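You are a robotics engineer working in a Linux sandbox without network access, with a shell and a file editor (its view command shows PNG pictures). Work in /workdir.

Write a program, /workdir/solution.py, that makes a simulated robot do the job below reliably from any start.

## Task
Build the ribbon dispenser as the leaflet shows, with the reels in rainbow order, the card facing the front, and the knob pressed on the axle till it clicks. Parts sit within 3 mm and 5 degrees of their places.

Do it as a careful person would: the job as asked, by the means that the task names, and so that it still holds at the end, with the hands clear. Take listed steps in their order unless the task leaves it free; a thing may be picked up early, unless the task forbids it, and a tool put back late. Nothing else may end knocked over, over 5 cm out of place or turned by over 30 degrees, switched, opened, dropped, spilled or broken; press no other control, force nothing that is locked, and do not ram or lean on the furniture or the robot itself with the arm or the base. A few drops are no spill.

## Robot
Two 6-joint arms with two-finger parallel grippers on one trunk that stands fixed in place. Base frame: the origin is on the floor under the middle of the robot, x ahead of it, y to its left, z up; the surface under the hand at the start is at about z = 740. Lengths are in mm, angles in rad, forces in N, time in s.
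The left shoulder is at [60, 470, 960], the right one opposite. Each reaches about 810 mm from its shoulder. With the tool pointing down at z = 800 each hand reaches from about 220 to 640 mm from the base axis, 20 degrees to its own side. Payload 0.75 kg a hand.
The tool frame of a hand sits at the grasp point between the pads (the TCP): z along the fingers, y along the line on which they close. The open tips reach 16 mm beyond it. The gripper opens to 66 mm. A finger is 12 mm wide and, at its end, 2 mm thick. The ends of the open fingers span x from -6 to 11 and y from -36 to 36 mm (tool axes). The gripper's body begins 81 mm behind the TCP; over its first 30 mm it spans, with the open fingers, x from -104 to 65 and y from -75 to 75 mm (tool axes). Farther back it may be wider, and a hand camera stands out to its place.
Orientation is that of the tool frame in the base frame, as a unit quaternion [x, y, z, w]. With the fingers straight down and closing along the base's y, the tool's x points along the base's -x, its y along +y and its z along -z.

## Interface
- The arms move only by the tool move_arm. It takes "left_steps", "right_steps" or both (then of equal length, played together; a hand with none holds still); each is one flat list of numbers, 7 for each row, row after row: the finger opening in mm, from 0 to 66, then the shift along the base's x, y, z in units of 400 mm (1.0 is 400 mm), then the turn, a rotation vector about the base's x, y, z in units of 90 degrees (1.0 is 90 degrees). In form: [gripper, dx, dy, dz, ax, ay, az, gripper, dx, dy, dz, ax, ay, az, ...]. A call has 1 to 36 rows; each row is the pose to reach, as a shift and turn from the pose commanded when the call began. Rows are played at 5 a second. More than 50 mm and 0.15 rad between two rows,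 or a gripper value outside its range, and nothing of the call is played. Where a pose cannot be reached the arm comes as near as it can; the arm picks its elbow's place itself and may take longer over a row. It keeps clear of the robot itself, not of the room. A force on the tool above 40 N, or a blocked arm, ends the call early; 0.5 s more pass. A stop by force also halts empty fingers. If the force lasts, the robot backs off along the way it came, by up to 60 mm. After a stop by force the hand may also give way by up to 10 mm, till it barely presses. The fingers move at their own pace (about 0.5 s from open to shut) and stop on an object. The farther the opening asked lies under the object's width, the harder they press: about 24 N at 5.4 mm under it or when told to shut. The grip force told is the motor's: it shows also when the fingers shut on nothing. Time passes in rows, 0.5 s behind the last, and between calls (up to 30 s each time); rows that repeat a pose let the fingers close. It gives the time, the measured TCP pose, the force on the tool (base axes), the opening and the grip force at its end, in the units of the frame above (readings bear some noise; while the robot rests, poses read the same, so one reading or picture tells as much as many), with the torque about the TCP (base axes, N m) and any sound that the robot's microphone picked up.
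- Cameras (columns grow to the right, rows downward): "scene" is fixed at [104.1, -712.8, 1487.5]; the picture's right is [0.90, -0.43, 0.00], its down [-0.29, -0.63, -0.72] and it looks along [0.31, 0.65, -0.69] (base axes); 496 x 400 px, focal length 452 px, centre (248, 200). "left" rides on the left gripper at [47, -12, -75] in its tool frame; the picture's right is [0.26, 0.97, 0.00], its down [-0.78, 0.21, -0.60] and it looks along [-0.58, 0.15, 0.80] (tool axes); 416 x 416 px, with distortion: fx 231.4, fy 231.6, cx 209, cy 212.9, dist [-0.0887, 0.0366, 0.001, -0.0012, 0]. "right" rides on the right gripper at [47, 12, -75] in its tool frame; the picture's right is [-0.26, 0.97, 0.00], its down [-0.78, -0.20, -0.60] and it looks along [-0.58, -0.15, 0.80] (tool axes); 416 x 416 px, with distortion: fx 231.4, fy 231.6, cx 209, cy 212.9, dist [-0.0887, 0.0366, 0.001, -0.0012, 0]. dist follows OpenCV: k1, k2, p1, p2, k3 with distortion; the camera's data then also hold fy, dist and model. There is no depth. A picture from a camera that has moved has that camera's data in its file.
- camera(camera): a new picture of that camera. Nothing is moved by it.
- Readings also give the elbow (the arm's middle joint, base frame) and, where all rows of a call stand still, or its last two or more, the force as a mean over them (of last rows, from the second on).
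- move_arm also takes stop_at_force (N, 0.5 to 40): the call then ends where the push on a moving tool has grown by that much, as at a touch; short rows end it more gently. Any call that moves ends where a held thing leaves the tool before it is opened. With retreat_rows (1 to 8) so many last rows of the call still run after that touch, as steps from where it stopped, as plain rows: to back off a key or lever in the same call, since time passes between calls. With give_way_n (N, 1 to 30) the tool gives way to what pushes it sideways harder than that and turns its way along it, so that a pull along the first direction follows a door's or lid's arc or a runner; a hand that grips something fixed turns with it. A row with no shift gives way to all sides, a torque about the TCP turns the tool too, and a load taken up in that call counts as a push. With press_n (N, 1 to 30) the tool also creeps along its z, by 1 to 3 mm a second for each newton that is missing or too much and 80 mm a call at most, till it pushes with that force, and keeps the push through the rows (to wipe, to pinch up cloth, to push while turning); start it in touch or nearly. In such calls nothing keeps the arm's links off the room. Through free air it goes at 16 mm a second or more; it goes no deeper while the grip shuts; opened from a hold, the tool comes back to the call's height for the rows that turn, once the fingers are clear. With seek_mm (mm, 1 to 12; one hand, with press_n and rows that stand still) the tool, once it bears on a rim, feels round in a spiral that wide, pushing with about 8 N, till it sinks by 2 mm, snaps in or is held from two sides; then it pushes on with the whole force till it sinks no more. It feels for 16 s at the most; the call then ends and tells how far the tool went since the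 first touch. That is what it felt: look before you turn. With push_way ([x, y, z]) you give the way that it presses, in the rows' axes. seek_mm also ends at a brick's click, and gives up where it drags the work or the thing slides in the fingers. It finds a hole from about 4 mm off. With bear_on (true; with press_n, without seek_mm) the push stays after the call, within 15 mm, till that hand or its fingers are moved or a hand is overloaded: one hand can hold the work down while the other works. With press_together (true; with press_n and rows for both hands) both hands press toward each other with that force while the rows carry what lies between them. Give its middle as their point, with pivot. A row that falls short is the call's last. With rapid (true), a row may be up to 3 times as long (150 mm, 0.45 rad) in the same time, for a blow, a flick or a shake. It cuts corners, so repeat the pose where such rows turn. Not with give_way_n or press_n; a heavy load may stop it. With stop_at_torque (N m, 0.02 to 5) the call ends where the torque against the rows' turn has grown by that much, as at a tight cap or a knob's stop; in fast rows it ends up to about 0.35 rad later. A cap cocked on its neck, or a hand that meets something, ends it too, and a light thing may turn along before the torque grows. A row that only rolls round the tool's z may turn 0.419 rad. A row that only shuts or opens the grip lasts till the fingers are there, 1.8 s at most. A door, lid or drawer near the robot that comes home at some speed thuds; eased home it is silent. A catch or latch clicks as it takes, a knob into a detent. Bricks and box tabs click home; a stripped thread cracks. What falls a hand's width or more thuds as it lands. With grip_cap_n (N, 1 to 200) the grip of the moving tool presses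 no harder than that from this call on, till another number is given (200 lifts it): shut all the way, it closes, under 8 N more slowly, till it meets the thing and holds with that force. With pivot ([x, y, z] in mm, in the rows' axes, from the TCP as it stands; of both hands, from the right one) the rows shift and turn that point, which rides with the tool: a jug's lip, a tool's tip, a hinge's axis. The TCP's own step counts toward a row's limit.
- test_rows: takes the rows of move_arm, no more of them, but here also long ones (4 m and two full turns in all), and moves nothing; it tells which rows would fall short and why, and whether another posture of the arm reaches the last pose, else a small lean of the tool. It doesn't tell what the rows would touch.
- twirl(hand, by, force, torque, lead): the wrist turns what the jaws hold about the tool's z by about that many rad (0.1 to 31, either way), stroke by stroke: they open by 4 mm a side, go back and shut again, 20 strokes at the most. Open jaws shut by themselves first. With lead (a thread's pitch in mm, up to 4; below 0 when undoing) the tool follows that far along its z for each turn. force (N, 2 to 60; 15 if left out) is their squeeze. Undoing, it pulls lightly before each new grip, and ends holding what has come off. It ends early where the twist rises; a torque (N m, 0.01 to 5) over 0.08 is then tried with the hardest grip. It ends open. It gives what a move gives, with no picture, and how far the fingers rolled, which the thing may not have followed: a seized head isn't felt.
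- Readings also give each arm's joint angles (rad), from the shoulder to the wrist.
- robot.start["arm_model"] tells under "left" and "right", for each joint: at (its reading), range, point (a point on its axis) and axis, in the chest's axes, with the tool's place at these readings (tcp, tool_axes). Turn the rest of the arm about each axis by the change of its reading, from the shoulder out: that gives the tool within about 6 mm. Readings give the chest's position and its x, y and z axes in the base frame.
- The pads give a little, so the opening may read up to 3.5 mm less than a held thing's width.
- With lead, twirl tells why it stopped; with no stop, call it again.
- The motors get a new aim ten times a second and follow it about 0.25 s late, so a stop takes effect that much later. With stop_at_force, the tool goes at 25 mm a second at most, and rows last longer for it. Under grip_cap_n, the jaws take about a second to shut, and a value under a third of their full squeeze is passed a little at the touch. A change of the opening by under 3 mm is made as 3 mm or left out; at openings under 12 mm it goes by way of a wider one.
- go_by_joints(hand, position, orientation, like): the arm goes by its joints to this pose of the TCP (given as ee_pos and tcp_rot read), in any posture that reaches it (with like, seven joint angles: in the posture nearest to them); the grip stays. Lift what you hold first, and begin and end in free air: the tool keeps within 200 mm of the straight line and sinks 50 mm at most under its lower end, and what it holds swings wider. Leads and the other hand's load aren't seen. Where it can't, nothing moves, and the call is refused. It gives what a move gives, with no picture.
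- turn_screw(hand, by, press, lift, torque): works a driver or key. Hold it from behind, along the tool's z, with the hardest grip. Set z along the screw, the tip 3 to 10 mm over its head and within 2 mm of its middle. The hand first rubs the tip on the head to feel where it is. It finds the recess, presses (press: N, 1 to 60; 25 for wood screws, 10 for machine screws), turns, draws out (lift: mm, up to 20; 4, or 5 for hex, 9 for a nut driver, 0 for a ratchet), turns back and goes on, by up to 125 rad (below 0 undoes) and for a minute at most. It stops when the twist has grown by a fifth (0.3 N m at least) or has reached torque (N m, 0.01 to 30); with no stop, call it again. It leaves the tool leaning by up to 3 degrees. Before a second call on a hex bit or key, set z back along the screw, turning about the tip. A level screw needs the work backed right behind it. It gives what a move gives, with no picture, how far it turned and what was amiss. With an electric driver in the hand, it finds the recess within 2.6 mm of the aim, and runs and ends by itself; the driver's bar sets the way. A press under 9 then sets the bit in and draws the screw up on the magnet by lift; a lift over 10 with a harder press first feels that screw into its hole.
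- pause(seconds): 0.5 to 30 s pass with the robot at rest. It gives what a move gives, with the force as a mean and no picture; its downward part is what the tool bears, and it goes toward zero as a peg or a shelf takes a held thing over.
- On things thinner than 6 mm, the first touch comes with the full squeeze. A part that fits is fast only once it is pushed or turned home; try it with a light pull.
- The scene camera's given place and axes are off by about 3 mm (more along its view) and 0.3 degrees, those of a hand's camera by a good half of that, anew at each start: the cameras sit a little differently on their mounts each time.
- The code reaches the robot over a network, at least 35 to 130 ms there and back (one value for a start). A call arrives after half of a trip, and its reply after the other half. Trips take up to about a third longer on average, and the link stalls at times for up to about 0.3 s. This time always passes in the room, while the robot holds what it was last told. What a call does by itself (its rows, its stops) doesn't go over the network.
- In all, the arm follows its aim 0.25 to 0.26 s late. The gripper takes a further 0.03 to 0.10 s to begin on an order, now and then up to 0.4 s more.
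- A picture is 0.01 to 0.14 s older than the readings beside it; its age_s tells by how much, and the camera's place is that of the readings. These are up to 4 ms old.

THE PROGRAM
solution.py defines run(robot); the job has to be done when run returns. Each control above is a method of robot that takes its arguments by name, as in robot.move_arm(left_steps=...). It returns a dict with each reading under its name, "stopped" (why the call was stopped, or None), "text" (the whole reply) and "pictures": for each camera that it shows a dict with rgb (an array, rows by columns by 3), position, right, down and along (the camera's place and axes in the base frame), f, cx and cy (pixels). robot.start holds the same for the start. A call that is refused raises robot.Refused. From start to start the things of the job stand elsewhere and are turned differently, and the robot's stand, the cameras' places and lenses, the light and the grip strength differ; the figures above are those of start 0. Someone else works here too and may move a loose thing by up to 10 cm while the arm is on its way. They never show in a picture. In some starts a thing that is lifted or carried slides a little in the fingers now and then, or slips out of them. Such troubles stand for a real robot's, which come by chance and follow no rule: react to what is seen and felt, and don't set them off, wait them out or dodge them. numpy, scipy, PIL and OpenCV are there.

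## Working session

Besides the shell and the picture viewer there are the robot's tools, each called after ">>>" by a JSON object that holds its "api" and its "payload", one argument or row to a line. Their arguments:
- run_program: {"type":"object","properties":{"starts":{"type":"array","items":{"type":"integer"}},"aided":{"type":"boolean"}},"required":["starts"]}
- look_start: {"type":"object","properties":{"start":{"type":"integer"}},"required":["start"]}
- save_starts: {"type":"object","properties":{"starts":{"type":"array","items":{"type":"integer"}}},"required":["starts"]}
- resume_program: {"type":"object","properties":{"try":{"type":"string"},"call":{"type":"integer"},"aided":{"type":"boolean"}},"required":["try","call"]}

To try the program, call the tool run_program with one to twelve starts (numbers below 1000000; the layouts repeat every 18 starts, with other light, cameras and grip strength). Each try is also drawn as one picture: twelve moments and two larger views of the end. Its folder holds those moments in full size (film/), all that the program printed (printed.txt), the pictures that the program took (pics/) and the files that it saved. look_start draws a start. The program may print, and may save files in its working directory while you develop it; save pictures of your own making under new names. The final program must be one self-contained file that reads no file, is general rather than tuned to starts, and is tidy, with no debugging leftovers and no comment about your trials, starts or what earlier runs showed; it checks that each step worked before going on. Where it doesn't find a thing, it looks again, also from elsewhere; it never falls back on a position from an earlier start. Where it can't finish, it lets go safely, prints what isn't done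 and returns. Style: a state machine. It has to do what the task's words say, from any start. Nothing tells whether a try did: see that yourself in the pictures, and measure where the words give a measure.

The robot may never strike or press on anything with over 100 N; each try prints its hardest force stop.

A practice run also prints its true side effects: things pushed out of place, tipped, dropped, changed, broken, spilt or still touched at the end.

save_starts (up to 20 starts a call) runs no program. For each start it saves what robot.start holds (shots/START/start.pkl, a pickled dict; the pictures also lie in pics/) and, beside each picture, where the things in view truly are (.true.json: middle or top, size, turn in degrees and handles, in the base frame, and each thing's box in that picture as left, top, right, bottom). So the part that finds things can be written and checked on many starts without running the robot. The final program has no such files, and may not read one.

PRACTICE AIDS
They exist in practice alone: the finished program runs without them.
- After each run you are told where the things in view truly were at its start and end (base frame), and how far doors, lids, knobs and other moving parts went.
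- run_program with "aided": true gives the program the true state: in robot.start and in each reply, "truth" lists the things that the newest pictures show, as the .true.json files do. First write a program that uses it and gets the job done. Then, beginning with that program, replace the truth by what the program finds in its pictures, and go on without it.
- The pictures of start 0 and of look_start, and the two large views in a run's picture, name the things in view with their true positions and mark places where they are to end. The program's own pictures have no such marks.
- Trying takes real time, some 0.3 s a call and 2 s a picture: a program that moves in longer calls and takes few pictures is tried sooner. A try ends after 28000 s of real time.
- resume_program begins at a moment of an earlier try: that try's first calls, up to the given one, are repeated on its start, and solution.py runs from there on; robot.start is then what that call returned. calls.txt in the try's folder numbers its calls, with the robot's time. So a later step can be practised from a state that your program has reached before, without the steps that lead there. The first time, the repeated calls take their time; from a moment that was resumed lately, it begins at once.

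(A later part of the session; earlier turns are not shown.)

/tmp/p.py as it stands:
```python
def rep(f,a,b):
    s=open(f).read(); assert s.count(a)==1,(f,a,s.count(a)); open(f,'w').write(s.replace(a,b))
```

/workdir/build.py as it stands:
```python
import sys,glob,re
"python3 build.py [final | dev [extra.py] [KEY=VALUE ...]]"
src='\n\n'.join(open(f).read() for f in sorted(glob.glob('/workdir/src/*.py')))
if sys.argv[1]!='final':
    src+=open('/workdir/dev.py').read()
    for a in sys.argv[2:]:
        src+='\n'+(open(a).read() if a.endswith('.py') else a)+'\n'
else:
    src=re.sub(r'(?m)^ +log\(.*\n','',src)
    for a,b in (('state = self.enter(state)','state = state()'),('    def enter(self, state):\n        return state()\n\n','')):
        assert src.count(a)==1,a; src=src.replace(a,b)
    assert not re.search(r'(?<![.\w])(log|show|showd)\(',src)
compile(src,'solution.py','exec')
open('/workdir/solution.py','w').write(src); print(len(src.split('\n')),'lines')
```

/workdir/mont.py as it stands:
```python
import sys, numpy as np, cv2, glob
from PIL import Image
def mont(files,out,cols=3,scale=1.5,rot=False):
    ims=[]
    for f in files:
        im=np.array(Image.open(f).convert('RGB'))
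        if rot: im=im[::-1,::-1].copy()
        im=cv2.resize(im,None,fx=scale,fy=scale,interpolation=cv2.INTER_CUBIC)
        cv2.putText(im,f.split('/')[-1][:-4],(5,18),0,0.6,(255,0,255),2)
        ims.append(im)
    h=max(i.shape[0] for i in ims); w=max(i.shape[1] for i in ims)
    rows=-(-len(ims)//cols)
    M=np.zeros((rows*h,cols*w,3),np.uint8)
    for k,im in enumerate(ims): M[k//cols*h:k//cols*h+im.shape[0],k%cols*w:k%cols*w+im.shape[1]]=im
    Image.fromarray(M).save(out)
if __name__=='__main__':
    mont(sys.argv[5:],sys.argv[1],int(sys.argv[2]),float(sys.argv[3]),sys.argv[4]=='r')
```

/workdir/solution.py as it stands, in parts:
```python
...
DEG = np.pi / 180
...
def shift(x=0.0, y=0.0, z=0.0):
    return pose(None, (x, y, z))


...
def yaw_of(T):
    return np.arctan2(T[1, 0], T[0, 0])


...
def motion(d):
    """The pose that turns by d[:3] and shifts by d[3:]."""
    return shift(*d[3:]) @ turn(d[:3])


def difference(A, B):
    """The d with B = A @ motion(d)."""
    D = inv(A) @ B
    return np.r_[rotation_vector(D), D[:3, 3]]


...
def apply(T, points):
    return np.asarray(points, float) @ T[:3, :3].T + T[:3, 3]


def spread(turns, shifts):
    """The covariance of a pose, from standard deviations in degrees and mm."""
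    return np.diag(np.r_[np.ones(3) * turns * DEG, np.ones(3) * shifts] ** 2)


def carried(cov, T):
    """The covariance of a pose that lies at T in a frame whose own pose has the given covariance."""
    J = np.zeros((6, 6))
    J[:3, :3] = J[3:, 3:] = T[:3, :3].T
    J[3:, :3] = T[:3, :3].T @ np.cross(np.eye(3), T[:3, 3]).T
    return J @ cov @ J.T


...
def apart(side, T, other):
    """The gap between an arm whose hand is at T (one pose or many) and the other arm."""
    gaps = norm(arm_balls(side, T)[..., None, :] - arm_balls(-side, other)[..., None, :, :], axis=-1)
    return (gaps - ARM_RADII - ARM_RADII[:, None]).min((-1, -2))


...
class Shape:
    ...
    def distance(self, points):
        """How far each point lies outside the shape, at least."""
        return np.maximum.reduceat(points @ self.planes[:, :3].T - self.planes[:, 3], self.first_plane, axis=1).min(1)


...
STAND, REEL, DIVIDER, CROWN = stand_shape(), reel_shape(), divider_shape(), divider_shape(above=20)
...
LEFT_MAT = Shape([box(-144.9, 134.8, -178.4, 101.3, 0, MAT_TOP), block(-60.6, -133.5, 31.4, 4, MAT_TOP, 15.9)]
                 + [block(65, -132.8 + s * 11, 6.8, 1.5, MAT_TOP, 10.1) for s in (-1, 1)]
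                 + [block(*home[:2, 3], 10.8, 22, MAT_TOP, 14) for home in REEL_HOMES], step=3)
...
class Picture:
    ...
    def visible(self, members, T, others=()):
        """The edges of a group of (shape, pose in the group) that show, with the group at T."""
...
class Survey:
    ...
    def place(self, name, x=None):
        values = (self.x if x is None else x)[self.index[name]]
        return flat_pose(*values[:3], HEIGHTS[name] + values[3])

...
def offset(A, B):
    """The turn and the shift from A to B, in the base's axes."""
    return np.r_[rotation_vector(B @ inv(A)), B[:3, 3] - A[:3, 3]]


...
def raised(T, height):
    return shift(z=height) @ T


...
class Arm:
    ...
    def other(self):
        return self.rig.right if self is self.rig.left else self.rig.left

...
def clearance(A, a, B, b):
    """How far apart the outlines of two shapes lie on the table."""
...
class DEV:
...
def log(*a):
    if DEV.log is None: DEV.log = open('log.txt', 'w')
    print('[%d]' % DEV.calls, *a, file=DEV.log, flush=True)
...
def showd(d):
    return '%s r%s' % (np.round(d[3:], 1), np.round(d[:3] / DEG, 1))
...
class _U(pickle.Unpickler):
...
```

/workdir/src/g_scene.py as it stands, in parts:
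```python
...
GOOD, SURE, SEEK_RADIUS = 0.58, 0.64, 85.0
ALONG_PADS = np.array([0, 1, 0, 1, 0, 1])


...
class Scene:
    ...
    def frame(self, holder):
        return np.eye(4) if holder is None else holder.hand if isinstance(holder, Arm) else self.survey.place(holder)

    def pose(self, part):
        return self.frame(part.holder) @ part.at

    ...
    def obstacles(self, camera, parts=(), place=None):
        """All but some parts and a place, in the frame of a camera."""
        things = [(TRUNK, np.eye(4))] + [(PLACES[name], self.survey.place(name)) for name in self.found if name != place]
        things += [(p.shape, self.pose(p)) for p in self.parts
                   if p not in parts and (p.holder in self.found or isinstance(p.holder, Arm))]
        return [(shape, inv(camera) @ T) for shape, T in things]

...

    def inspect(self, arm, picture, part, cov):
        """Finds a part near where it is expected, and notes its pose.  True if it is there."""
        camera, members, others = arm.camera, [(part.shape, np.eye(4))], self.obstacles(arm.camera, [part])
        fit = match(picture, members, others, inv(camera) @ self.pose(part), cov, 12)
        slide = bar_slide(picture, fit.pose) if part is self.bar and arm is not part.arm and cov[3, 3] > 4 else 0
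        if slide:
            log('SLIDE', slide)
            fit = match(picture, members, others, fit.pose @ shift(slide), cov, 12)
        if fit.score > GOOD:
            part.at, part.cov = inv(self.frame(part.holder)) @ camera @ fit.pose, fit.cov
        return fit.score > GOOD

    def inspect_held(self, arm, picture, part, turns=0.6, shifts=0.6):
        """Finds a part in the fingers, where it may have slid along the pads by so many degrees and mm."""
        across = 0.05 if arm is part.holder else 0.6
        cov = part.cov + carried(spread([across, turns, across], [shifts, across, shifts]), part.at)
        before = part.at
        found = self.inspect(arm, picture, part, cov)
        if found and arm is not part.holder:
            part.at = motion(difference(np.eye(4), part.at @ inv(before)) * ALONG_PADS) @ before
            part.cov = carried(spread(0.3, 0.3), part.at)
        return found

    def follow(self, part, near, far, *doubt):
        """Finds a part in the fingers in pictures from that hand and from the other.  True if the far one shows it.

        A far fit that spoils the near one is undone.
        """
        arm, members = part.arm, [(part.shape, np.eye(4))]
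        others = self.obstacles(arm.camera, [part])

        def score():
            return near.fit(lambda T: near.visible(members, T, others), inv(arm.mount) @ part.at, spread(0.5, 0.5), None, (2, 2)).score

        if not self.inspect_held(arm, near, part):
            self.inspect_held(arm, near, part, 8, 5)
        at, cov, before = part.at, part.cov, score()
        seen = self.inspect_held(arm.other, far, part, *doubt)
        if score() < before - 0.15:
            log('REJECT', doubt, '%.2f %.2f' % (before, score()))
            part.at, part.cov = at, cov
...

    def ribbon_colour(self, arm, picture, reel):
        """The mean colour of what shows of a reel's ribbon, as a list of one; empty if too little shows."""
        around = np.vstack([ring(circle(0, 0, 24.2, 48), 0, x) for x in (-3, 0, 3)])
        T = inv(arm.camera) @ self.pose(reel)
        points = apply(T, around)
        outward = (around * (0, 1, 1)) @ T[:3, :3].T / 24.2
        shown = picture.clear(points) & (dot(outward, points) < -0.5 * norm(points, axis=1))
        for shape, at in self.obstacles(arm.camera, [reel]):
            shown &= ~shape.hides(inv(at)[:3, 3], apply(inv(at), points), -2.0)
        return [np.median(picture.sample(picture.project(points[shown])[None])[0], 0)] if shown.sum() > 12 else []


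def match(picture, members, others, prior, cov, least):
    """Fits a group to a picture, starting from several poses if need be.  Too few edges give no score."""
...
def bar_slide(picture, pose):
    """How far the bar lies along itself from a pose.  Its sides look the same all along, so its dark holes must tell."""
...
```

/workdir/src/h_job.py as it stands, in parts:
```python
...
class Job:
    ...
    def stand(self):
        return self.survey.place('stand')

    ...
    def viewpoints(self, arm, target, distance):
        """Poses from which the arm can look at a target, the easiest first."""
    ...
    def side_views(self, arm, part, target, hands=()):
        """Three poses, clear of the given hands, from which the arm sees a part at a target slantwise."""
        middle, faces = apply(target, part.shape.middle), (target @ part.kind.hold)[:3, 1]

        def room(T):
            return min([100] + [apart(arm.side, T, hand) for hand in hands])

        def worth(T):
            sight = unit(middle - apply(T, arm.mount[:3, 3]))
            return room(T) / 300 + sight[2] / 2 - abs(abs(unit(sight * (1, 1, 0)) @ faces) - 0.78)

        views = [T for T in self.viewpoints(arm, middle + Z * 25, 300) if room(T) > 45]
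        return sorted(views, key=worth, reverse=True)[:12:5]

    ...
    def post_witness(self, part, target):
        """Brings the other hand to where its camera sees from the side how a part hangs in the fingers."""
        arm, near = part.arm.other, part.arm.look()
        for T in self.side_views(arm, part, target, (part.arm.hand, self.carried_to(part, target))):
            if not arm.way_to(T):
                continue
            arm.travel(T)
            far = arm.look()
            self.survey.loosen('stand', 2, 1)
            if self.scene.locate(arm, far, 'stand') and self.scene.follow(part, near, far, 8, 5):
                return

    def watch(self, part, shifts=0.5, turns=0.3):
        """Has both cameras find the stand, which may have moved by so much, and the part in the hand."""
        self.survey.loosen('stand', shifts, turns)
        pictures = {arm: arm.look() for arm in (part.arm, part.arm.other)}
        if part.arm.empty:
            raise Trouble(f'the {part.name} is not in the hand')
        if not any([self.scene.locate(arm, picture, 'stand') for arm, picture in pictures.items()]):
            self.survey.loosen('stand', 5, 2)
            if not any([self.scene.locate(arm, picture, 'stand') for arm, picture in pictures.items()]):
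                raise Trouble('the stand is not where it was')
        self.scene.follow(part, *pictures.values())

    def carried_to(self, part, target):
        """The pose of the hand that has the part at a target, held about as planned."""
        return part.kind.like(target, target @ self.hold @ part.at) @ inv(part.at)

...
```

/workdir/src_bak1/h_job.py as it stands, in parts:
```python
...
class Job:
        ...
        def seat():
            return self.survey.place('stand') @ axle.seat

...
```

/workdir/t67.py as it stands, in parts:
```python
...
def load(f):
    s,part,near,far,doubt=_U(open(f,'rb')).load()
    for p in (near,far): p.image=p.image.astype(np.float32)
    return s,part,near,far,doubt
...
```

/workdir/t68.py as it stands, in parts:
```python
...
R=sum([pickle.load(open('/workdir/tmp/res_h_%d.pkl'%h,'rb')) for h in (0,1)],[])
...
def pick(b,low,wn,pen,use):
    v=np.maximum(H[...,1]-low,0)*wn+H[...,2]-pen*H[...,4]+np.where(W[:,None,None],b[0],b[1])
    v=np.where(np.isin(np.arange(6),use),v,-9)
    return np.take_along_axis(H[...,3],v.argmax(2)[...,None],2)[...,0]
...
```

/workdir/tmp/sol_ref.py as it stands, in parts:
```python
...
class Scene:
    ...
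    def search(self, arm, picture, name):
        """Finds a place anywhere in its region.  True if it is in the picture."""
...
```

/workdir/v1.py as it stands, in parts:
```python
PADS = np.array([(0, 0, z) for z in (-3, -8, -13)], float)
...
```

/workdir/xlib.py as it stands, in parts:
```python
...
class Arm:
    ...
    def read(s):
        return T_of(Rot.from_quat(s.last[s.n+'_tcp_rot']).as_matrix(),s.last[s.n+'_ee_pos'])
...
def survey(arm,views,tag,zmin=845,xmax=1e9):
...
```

```bash
cd /workdir; cat > t69.py <<'E'
exec(open('/workdir/t68.py').read().split("print('oracle'")[0])
E=pick((np.array([0,0,.06,0,0,0]),np.array([0,.06,0,0,0,0])),0,1,0,(1,2,4))
for i in np.where((E[:,0]>2.5)&(K=='axle'))[0]:
    print(R[i][0][4:],W[i],' | '.join('%.2f %.2f e%.1f m%.1f'%tuple(H[i,0,h,1:]) for h in (0,1,2,4)))
print('vetoes of small far fits',[(R[i][0][4:],H[i,0,:2,1:4].ravel()) for i in np.where(H[:,0,1,1]<H[:,0,0,1]-0.15)[0]])
E
python3 t69.py
```

```text
050_start61/1010_axle.pkl True 0.79 0.00 e0.1 m1.6 | 0.81 0.22 e2.5 m1.1 | 0.50 0.08 e8.9 m7.7 | 0.79 0.13 e1.9 m3.6
050_start60/1018_axle.pkl True 0.91 0.00 e0.1 m0.1 | 0.91 0.28 e3.8 m3.9 | 0.72 0.23 e3.9 m4.0 | 0.90 0.25 e3.7 m3.9
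050_start64/1011_axle.pkl False 0.93 0.00 e2.6 m2.0 | 0.94 0.14 e2.6 m2.0 | 0.75 0.20 e3.2 m1.7 | 0.94 0.17 e3.5 m1.3
050_start66/1005_axle.pkl True 0.86 0.00 e0.2 m0.3 | 0.86 0.00 e0.2 m0.3 | 0.86 0.00 e0.2 m0.3 | 0.86 0.13 e3.0 m3.4
050_start66/1022_axle.pkl False 0.78 0.00 e1.4 m1.4 | 0.78 0.22 e2.6 m2.6 | 0.77 0.22 e2.7 m2.7 | 0.78 0.23 e2.6 m2.6
056_start71/1039_axle.pkl False 0.87 0.00 e0.2 m0.2 | 0.83 0.04 e3.4 m3.4 | 0.62 0.12 e4.5 m4.5 | 0.82 0.01 e3.5 m3.5
056_start76/1118_axle.pkl False 0.92 0.00 e3.4 m0.2 | 0.93 0.27 e3.0 m0.5 | 0.74 0.31 e4.0 m2.3 | 0.93 0.27 e3.1 m0.4
056_start82/1021_axle.pkl True 0.94 0.00 e0.1 m0.2 | 0.94 0.23 e2.9 m3.0 | 0.94 0.00 e0.1 m0.2 | 0.94 0.25 e2.9 m3.0
vetoes of small far fits [('050_start55/1176_knob.pkl', array([0.98, 0.  , 0.11, 0.37, 0.25, 1.02])), ('050_start55/1179_knob.pkl', array([0.98, 0.  , 0.05, 0.35, 0.19, 1.29])), ('056_start79/1129_knob.pkl', array([0.94, 0.  , 0.45, 0.74, 0.19, 0.64]))]
```

```bash
cd /workdir/src; python3 - <<'E'
exec(open('/tmp/p.py').read())
s=open('g_scene.py').read()
a=s.index("    def inspect(self, arm, picture, part, cov):"); b=s.index("    def ribbon_colour")
s=s[:a]+'''    def inspect(self, arm, picture, part, cov):
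        """Finds a part near where it is expected, and notes its pose.  By how much the fit is more than good, or 0."""
        camera, members, others = arm.camera, [(part.shape, np.eye(4))], self.obstacles(arm.camera, [part])
        fit = match(picture, members, others, inv(camera) @ self.pose(part), cov, 12)
        slide = bar_slide(picture, fit.pose) if part is self.bar and arm is not part.arm and cov[3, 3] > 4 else 0
        if slide:
            log('SLIDE', slide)
            fit = match(picture, members, others, fit.pose @ shift(slide), cov, 12)
        at = inv(self.frame(part.holder)) @ camera @ fit.pose
        if fit.score <= GOOD or part.holder is part.arm and part.shape.distance(apply(inv(at), PADS)).min() > 2:
            return 0
        part.at, part.cov = at, fit.cov
        return fit.score - GOOD

    def inspect_held(self, arm, picture, part, turns, shifts):
        """Finds a part in the fingers, where it may have slid along the pads by so many degrees and mm."""
        across = 0.05 if arm is part.holder else 0.6
        cov = part.cov + carried(spread([across, turns, across], [shifts, across, shifts]), part.at)
        before = part.at
        surplus = self.inspect(arm, picture, part, cov)
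        if surplus and arm is not part.holder:
            part.at = motion(difference(np.eye(4), part.at @ inv(before)) * ALONG_PADS) @ before
            part.cov = carried(spread(0.3, 0.3), part.at)
        return surplus

    def follow(self, part, near, far, likely):
        """Finds a part in the fingers in pictures from that hand and from the other.  True if the far one shows it.

        The part may have kept still or slid, and either picture may mislead.  So there are several guesses,
        the likely one with some credit, and that one counts which the two pictures bear out best.
        """
        arm, members = part.arm, [(part.shape, np.eye(4))]
        others, before, guesses = self.obstacles(arm.camera, [part]), (part.at, part.cov), []
        for near_doubt, far_doubt in ((STILL, None), (STILL, STILL), (STILL, SLID), (SLID, STILL)):
            part.at, part.cov = before
            self.inspect_held(arm, near, part, *near_doubt)
            surplus = self.inspect_held(arm.other, far, part, *far_doubt) if far_doubt else 0
            credit = 0.06 * ((near_doubt, far_doubt) == (STILL, likely)) if far_doubt else 0.1
            fit = near.fit(lambda T: near.visible(members, T, others), inv(arm.mount) @ part.at, spread(0.5, 0.5), None, (2, 2))
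            guesses.append((fit.score + surplus + credit, surplus, part.at, part.cov))
        _, _, part.at, part.cov = max(guesses, key=lambda guess: guess[0])
        log('FOLLOW', part.name, np.argmax([g[0] for g in guesses]), ' | '.join('%.2f %.2f' % g[:2] for g in guesses), showd(difference(before[0], part.at)))
        return any(surplus for _, surplus, _, _ in guesses)

'''+s[b:]
open('g_scene.py','w').write(s)
rep('g_scene.py','''ALONG_PADS = np.array([0, 1, 0, 1, 0, 1])
''','''PADS, ALONG_PADS = np.outer([0, -6, -12], Z), np.array([0, 1, 0, 1, 0, 1])
STILL, SLID = (0.6, 0.6), (8, 5)
''')
rep('h_job.py','self.scene.follow(part, near, far, 8, 5)','self.scene.follow(part, near, far, SLID)')
rep('h_job.py','self.scene.follow(part, *pictures.values())','self.scene.follow(part, *pictures.values(), STILL)')
E
cd ..; grep -n "inspect_held" src/h_job.py; python3 build.py dev; cat > t70.py <<'E'
import sys,glob,os,pickle,numpy as np
os.chdir('/workdir/tmp')
G={'__name__':'solution'}; exec(open('/workdir/solution.py').read(),G); globals().update({k:v for k,v in G.items() if not k.startswith('__')}); DEV.robot=None
for d in sorted(glob.glob('/workdir/runs/05[06]_start*')):
    c=int([l for l in open(d+'/log.txt') if '===== put card' in l][0].split(']')[0][1:]); job=_U(open(d+'/ck/%d.pkl'%c,'rb')).load()
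    part=job.scene.card; T=job.stand@part.seat; arm=job.right; hands=(raised(job.carried_to(part,T),70),job.carried_to(part,T))
    V=job.side_views(arm,part,T,hands); rel=lambda V:apply(inv(T),(V@arm.mount)[:3,3]).astype(int)
    A=[rel(v) for v in job.viewpoints(arm,T[:3,3]+Z*39,300) if min(apart(-1,v,h) for h in hands)>45]
    print(d[-7:],job.stand[:2,3].astype(int),int(yaw_of(job.stand)/DEG),*[rel(v) for v in V],'frontmost',min(A,key=lambda a:a[1]),len(A))
E
python3 t70.py
```

```text
265:        self.scene.inspect_held(arm, arm.look(), part, 1.5, 1)
351:        self.scene.inspect_held(taker, taker.look(), part, 3, 2)
2198 lines
start55 [420 -99] -101 [194 180 179] [  59 -258  179] [150 134 261] frontmost [  -9 -264  179] 33
start56 [ 403 -117] -63 [ 173 -160  223] [ -55 -258  179] [  80 -137  293] frontmost [ -55 -258  179] 23
start57 [459 -82] -97 [ 142 -188  223] [  88 -219  223] [161 119 261] frontmost [  34 -262  179] 34
start58 [ 417 -120] -73 [ 131 -152  261] [ 197 -130  223] [ -14 -236  223] frontmost [ -14 -264  179] 27
start59 [437  29] -73 [  92 -248  179] [ 181 -151  223] [ 241 -110  179] frontmost [  25 -263  179] 16
start60 [443 -48] -107 [166 205 180] [  94 -247  180] [  82 -220  224] frontmost [  27 -262  180] 28
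start61 [414 -66] -103 [175 198 179] [ 176 -158  223] [ 107 -169  261] frontmost [  16 -264  179] 27
start62 [403 -83] -65 [ 143 -188  223] [-101 -245  179] [  92 -130  292] frontmost [ -34 -262  179] 28
start63 [394 -45] -69 [-129 -231  179] [ 231 -129  179] [ 205 -117  223] frontmost [   3 -265  179] 24
start64 [467 -16] -70 [ 177 -196  179] [ -81 -252  179] [  87 -180  261] frontmost [ -13 -264  179] 21
start65 [308  34] -80 [205 168 178] frontmost [264 -25 178] 5
start66 [441  84] -104 [ 169 -203  179] [ 192 -137  223] [233  38 223] frontmost [ 111 -240  179] 12
start67 [ 358 -123] -58 [ 170 -164  222] [ 111 -115  292] [   0 -201  261] frontmost [ -57 -229  222] 21
start71 [ 424 -107] -103 [190 184 179] [  64 -256  179] [ -72 -254  179] frontmost [  -3 -265  179] 36
start75 [441 -86] -101 [ 157 -176  223] [  56 -258  179] [  88 -180  261] frontmost [ -12 -264  179] 35
start76 [ 412 -124] -74 [ 133 -151  261] [ 199 -128  222] [  40 -197  261] frontmost [ -11 -265  178] 26
start79 [436 -72] -106 [174 199 178] [ 177 -157  222] [ -51 -260  178] frontmost [  17 -264  178] 37
start80 [ 413 -107] -65 [ 203 -170  179] [ -45 -260  179] [  86 -134  293] frontmost [ -45 -260  179] 25
start81 [408 -62] -68 [ 157 -176  223] [ -12 -264  179] [  88 -180  261] frontmost [ -12 -264  179] 24
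start82 [473 -20] -75 [ 194 -179  179] [ -57 -258  179] [   8 -236  223] frontmost [  10 -264  179] 21
```

```bash
cd /workdir/src; python3 - <<'E'
exec(open('/tmp/p.py').read())
rep('h_job.py','''        """Three poses, clear of the given hands, from which the arm sees a part at a target slantwise."""
        middle, faces = apply(target, part.shape.middle), (target @ part.kind.hold)[:3, 1]
''','''        """Three poses, clear of the given hands, from which the arm sees a part at a target slantwise.

        What goes in front of the reels is best seen from the front.
        """
        middle, faces = apply(target, part.shape.middle), (target @ part.kind.hold)[:3, 1]
        best_way = Z / 2 + self.stand[:3, 1] / 3 * (part.seat[1, 3] < 0)
''')
rep('h_job.py','room(T) / 300 + sight[2] / 2 - abs','room(T) / 300 + sight @ best_way - abs')
rep('h_job.py','return sorted(views, key=worth, reverse=True)[:12:5]','return sorted(views, key=worth, reverse=True)[::min(len(views) // 3 + 1, 5)][:3]')
E
cd ..; python3 build.py dev; python3 t70.py | cut -c1-75 | head -20; sed -i 's/put card/put guide bar/; s/job.scene.card/job.scene.bar/; s/arm=job.right/arm=job.left/; s/apart(-1/apart(1/' t70.py; python3 t70.py | cut -c1-110
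```

```text
2202 lines
start55 [420 -99] -101 [ 124 -234  179] [ -77 -253  179] [ -71 -225  223] f
start56 [ 403 -117] -63 [-177 -196  179] [ 146 -137  261] [  80 -137  293] 
start57 [459 -82] -97 [ 101 -244  179] [ -34 -262  179] [ -32 -234  223] fr
start58 [ 417 -120] -73 [-144 -222  179] [  47 -231  223] [ 101 -123  293] 
start59 [437  29] -73 [  92 -248  179] [  81 -222  223] [ 241 -110  179] fr
start60 [443 -48] -107 [ 154 -214  180] [ -41 -261  180] [166 205 180] fron
start61 [414 -66] -103 [ 146 -220  179] [ 176 -158  223] [ 147 -136  261] f
start62 [403 -83] -65 [ 143 -188  223] [ 119 -161  261] [  73 -187  261] fr
start63 [394 -45] -69 [-129 -231  179] [  62 -228  223] [ -60 -229  223] fr
start64 [467 -16] -70 [ 177 -196  179] [ -13 -264  179] [ -13 -236  223] fr
start65 [308  34] -80 [205 168 178] [241 109 178] [261  43 178] frontmost [
start66 [441  84] -104 [ 169 -203  179] [ 192 -137  223] [233  38 223] fron
start67 [ 358 -123] -58 [ 170 -164  222] [  53 -194  261] [174 -99 261] fro
start71 [ 424 -107] -103 [ 129 -231  179] [ -72 -254  179] [ -66 -227  223]
start75 [441 -86] -101 [ 121 -235  179] [ -80 -252  179] [ -73 -224  223] f
start76 [ 412 -124] -74 [-142 -224  178] [ -11 -236  222] [ 168 -111  261] 
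start79 [436 -72] -106 [ 147 -220  178] [ 177 -157  222] [ -47 -232  222] f
start80 [ 413 -107] -65 [-170 -203  179] [ 112 -166  261] [ 240 -111  179] 
start81 [408 -62] -68 [-143 -222  179] [-129 -197  223] [ -13 -236  223] fr
start82 [473 -20] -75 [  79 -252  179] [ 172 -161  223] [ 234 -122  179] fr
start55 [ 421 -100] -101 [ -64 -257  168] [ -44 -196  251] [-265   -4  168] frontmost [   4 -265  178] 15
start56 [ 404 -116] -63 [-167 -205  168] [-205  167  168] [-217   95  212] frontmost [-167 -205  178] 12
start57 [459 -82] -98 [ -62 -257  169] [   7 -236  213] [-265   -6  169] frontmost [   6 -265  179] 13
start58 [ 454 -129] -73 [-175 -198  169] [-196 -132  212] [-259   52  169] frontmost [-118 -237  179] 12
start59 [436  28] -73 [-149 -218  169] [ -76 -224  213] [-149 -134  251] frontmost [ -20 -264  179] 24
start60 [444 -47] -107 [ 117 -237  169] [ 106 -211  213] [-211 -106  213] frontmost [ -16 -264  179] 16
start61 [414 -66] -103 [-113 -239  169] [  81 -222  213] [-222  -81  213] frontmost [  21 -264  179] 15
start62 [404 -84] -65 [-158 -212  169] [-164  208  169] [-246   98  169] frontmost [ -98 -246  179] 14
start63 [394 -45] -69 [-135 -228  169] [ -62 -228  212] [-228  135  169] frontmost [ -71 -255  179] 16
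start64 [467 -15] -71 [-159 -211  168] [ -87 -220  212] [-156 -127  251] frontmost [ -32 -263  178] 22
start65 [307  34] -80 [-190 -140  213] [-140  190  213] [-261   41  169] frontmost [ -27 -199  261] 12
start66 [439  84] -104 [-160 -173  213] [-225 -139  169] [  69 -226  213] frontmost [   7 -264  179] 22
start67 [ 357 -125] -58 [-176 -157  212] [-211 -106  212] [-169  108  251] frontmost [-199 -175  179] 19
start71 [ 423 -107] -103 [ -55 -259  168] [  13 -236  212] [-265  -13  168] frontmost [  13 -265  178] 15
start75 [441 -86] -101 [-119 -236  169] [  15 -236  213] [-224  -75  213] frontmost [  14 -264  179] 15
start76 [ 457 -143] -72 [-125 -233  168] [-233  125  168] [-231   52  212] frontmost [-125 -233  178] 10
start79 [437 -73] -106 [ -96 -246  170] [ -24 -234  213] [-215  -96  213] frontmost [ -29 -263  180] 16
start80 [ 413 -106] -65 [-155 -214  169] [-214  155  169] [-221   82  213] frontmost [-155 -214  179] 12
start81 [408 -61] -68 [-138 -226  168] [ -65 -227  212] [-226  138  168] frontmost [ -75 -254  178] 15
start82 [470 -22] -76 [-142 -223  169] [-173 -161  213] [ -56 -193  251] frontmost [ -11 -264  179] 22
```

```bash
cd /workdir; python3 - <<'E'
import glob,re,numpy as np,collections
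S=collections.defaultdict(list)
for d in glob.glob('runs/05[06]_start*')+glob.glob('runs/044_start*'):
    st=''
    for l in open(d+'/log.txt'):
        if '=====' in l: w=l.split(); st=w[2]+' '+re.sub(r'^(red|orange|yellow|green|teal|blue|purple|pink)$','reel',w[3])
        m=re.search(r'fit (\w+) score (\S+) n (\d+)',l)
        if m and st.startswith('take'): S[st,m[1]].append((float(m[2]),int(m[3])))
for k,v in sorted(S.items()):
    v=np.array(v); print(k,len(v),np.sort(v[:,0])[:5],np.median(v[:,0]),'n',np.percentile(v[:,1],[0,50]))
E
```

```text
('take axle', 'AXLE') 96 [0.71 0.75 0.78 0.8  0.83] 0.94 n [116. 195.]
('take axle', 'RIGHT_MAT') 64 [0.78 0.79 0.8  0.8  0.8 ] 0.88 n [755. 821.]
('take card', 'CARD') 90 [0.5  0.62 0.64 0.65 0.66] 0.92 n [37. 79.]
('take card', 'LEFT_MAT') 60 [0.85 0.87 0.87 0.89 0.89] 0.91 n [416.  478.5]
('take divider', 'DIVIDER') 672 [0.75 0.75 0.75 0.75 0.76] 0.92 n [64. 95.]
('take divider', 'RIGHT_MAT') 448 [0.62 0.62 0.67 0.69 0.7 ] 0.86 n [234. 672.]
('take guide', 'BAR') 103 [0.64 0.65 0.67 0.68 0.7 ] 0.99 n [ 92. 143.]
('take guide', 'RIGHT_MAT') 62 [0.68 0.79 0.79 0.79 0.8 ] 0.88 n [242. 349.]
('take guide', 'STAND') 10 [0.92 0.93 0.94 0.94 0.94] 0.94 n [270.  324.5]
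('take knob', 'KNOB') 101 [0.19 0.28 0.72 0.73 0.74] 0.93 n [42. 82.]
('take knob', 'LEFT_MAT') 64 [0.78 0.89 0.89 0.92 0.92] 0.95 n [289. 304.]
('take knob', 'STAND') 4 [0.74 0.75 0.79 0.8 ] 0.77 n [446.  494.5]
('take reel', 'LEFT_MAT') 514 [0.76 0.77 0.78 0.78 0.78] 0.89 n [237. 540.]
('take reel', 'REEL') 770 [0.53 0.59 0.62 0.64 0.65] 0.86 n [32. 59.]
```

```bash
cd /workdir; for s in 68 71; do awk '{printf "%s", ($4=="camera"?"C":$4=="go_by_joints"?"J":$4=="pause"?"":".")} $4=="go_by_joints"{printf "%d",$1}' runs/054_start$s/calls.txt | grep -oE '.{40}J[0-9]+\.J[0-9]+\.C\.J[0-9]+\.C.{10}'; done; ls runs/054_start71/pics/*.png | sed 's/.*\///' | sort -n | grep -v ^000 > tmp/pl71; ls runs/054_start68/pics/*.png | sed 's/.*\///' | sort -n | grep -v ^000 > tmp/pl68; for s in 68 71; do grep camera runs/054_start$s/calls.txt | cut -d' ' -f1 | paste - tmp/pl$s > tmp/map$s; done
```

```text
3.C.J1158.C.C........C..........C.C.....J1195.J1197.C.J1202.C.J1207.C.J
..CC...CC...CC....C.J1241.C.J1246.C.....J1255.J1257.C.J1262.C.J1267.C.J
C....CC....CC.............C.J1475.C.C.C.J1486.J1488.C.J1493.C.J1498.C.J
514.J1516.C.J1521.C.J1526.C.J1531.C.C.C.J1542.J1544.C.J1549.C.J1554.C.J
579.J1581.C.J1586.C.J1591.C.J1596.C.C.C.J1607.J1609.C.J1614.C.J1619.C.J
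635.J1637.C.J1642.C.J1647.C.J1652.C.C.C.J1663.J1665.C.J1670.C.J1675.C.J
```

```bash
cd /workdir; awk '$1>1170 && $1<1225' tmp/map68 | tr '\n' ' '; echo; awk '$1>1235 && $1<1275' tmp/map71 | tr '\n' ' '; a=$(awk '$1>1158 && $1<1196{print "runs/054_start68/pics/"$2}' tmp/map68 | tail -3); b=$(awk '$1>1235 && $1<1256{print "runs/054_start71/pics/"$2}' tmp/map71 | tail -3); python3 mont.py tmp/m.png 3 0.9 r $a $b
```

```text
1174	1235_left.png 1186	1247_left.png 1189	1250_left.png 1200	1262_left.png 1205	1267_left.png 1210	1272_right.png 1215	1277_left.png 1218	1280_left.png 
1239	1301_left.png 1244	1306_right.png 1249	1311_left.png 1260	1323_left.png 1265	1328_left.png 1270	1333_right.png 
```

View /workdir/tmp/m.png

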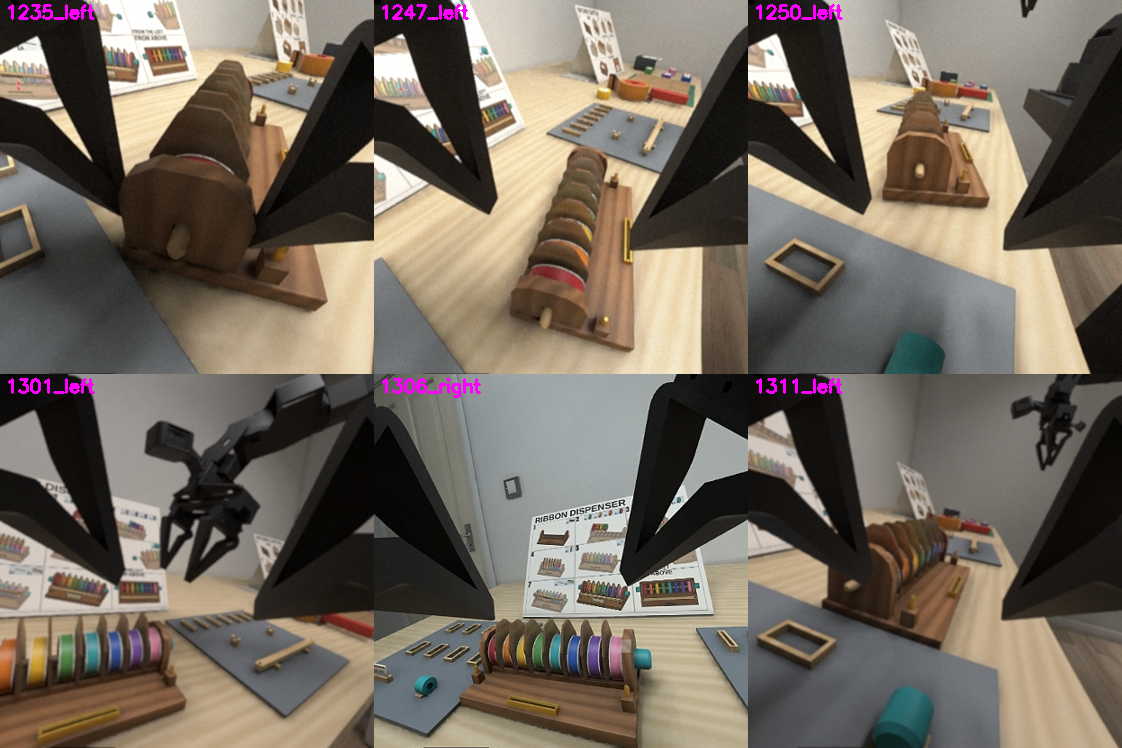

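```bash
cd /workdir; cat > t71.py <<'E'
import sys,glob,os,pickle,numpy as np
os.chdir('/workdir/tmp')
G={'__name__':'solution'}; exec(open('/workdir/solution.py').read(),G); globals().update({k:v for k,v in G.items() if not k.startswith('__')}); DEV.robot=None
for d in sorted(sum([glob.glob('/workdir/runs/%s_start*'%a) for a in sys.argv[1:]],[])):
    L=[l for l in open(d+'/log.txt') if '=====' in l]
    def ck(tag,k=0):
        c=[l for l in L if '===== '+tag in l]
        return _U(open(d+'/ck/%s.pkl'%c[k].split(']')[0][1:],'rb')).load() if c else None
    a,b,t0,t1=ck('take'),ck('',-1),ck('thread'),ck('confirm axle')
    if not t1: continue
    mv=lambda a,b,n:'%4d %4d %3d'%(*offset(a.survey.place(n),b.survey.place(n))[3:5],offset(a.survey.place(n),b.survey.place(n))[2]/DEG)
    print(d[-11:],'L',mv(a,b,'left mat'),'| R',mv(a,b,'right mat'),'| thread',mv(t0,t1,'stand'),'gap %d -> %d'%tuple(clearance(j.stand,STAND,a.survey.place('left mat'),LEFT_MAT) for j in (t0,t1)),'drags',sum('drag_stand' in l for l in L))
E
python3 t71.py 044 050 056
```

```text
044_start43 L   -2    2   0 | R   -7   -1   0 | thread    0    1   0 gap 35 -> 34 drags 2
044_start44 L   -1    1   0 | R  -11   -2   0 | thread    0    0   0 gap 24 -> 23 drags 2
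044_start45 L   -2    2   0 | R  -14   -5   0 | thread   -1    0   0 gap 61 -> 60 drags 1
044_start46 L    0    0   0 | R  -16   -6  -1 | thread    1    0   0 gap 126 -> 125 drags 2
044_start47 L    0    0   0 | R   -5   -2   0 | thread    0    0   0 gap 34 -> 33 drags 1
044_start48 L    0    0   0 | R  -13   -7   0 | thread    0    1   0 gap 37 -> 35 drags 2
044_start49 L   -1    5   0 | R  -12    0   0 | thread    0    0   0 gap 45 -> 45 drags 1
044_start50 L    0    3   0 | R  -11    1   0 | thread    0    0   0 gap 16 -> 16 drags 2
044_start51 L   -9   92   0 | R  -14   -6   0 | thread  -83   63  -9 gap 11 -> -60 drags 4
044_start52 L   -1    1   0 | R  -13   -7   0 | thread    0    0   0 gap 41 -> 41 drags 2
044_start53 L   -2    8   0 | R  -17   -4   0 | thread    0    1   0 gap 48 -> 46 drags 4
044_start54 L    0    1   0 | R   -9   -3   0 | thread    0    2   0 gap 12 -> 10 drags 2
050_start55 L   -1    3   0 | R  -12   -3   0 | thread    0    1   0 gap 32 -> 30 drags 3
050_start56 L    0    2   0 | R   -8   -1   0 | thread    0    0   0 gap 44 -> 44 drags 2
050_start57 L   -1    3   0 | R  -13   -6   0 | thread    0    0   0 gap 19 -> 18 drags 3
050_start58 L    0    3   0 | R  -14    0   0 | thread    0    0   0 gap 18 -> 17 drags 5
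050_start59 L    0    1   0 | R  -12   -7   0 | thread    0    0   0 gap 102 -> 101 drags 2
050_start60 L   -2    2   0 | R  -15   -8   0 | thread    0    0   0 gap 48 -> 48 drags 2
050_start61 L   -1    1   0 | R   -8   -2   0 | thread    0    1   0 gap 49 -> 47 drags 2
050_start62 L   -1    5   0 | R   -7   -1   0 | thread   -1    0   0 gap 14 -> 14 drags 2
050_start63 L   -2    2   0 | R  -11   -2   0 | thread   -5    9   0 gap 56 -> 46 drags 1
050_start64 L    0    1   0 | R  -17   -7  -1 | thread    0    0   0 gap 117 -> 117 drags 2
050_start65 L    0    1   0 | R   -3   -2   0 | thread   -1   12   1 gap 32 -> 18 drags 1
050_start66 L   -1    0   0 | R  -14   -9   0 | thread    0    0   1 gap 42 -> 42 drags 2
056_start67 L   -1    6   0 | R   -8    0   0 | thread    0    0   0 gap 52 -> 53 drags 1
056_start71 L    0    1   0 | R  -18   -2   0 | thread    0    0   0 gap 29 -> 29 drags 3
056_start75 L    0    2   0 | R  -10   -2   0 | thread    0    0   0 gap 20 -> 20 drags 3
056_start76 L   -1    3   0 | R  -18   -1   0 | thread    0    0   0 gap 32 -> 31 drags 5
056_start79 L   -1    1   0 | R   -9   -3   0 | thread    0    2   0 gap 54 -> 52 drags 2
056_start80 L    0    2   0 | R   -8   -1   0 | thread    0    1   0 gap 39 -> 38 drags 2
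056_start81 L   -2    1   0 | R  -10   -3   0 | thread    0    0   0 gap 63 -> 62 drags 1
056_start82 L    0    1   0 | R  -12   -7  -1 | thread    0    0   0 gap 127 -> 127 drags 2
```

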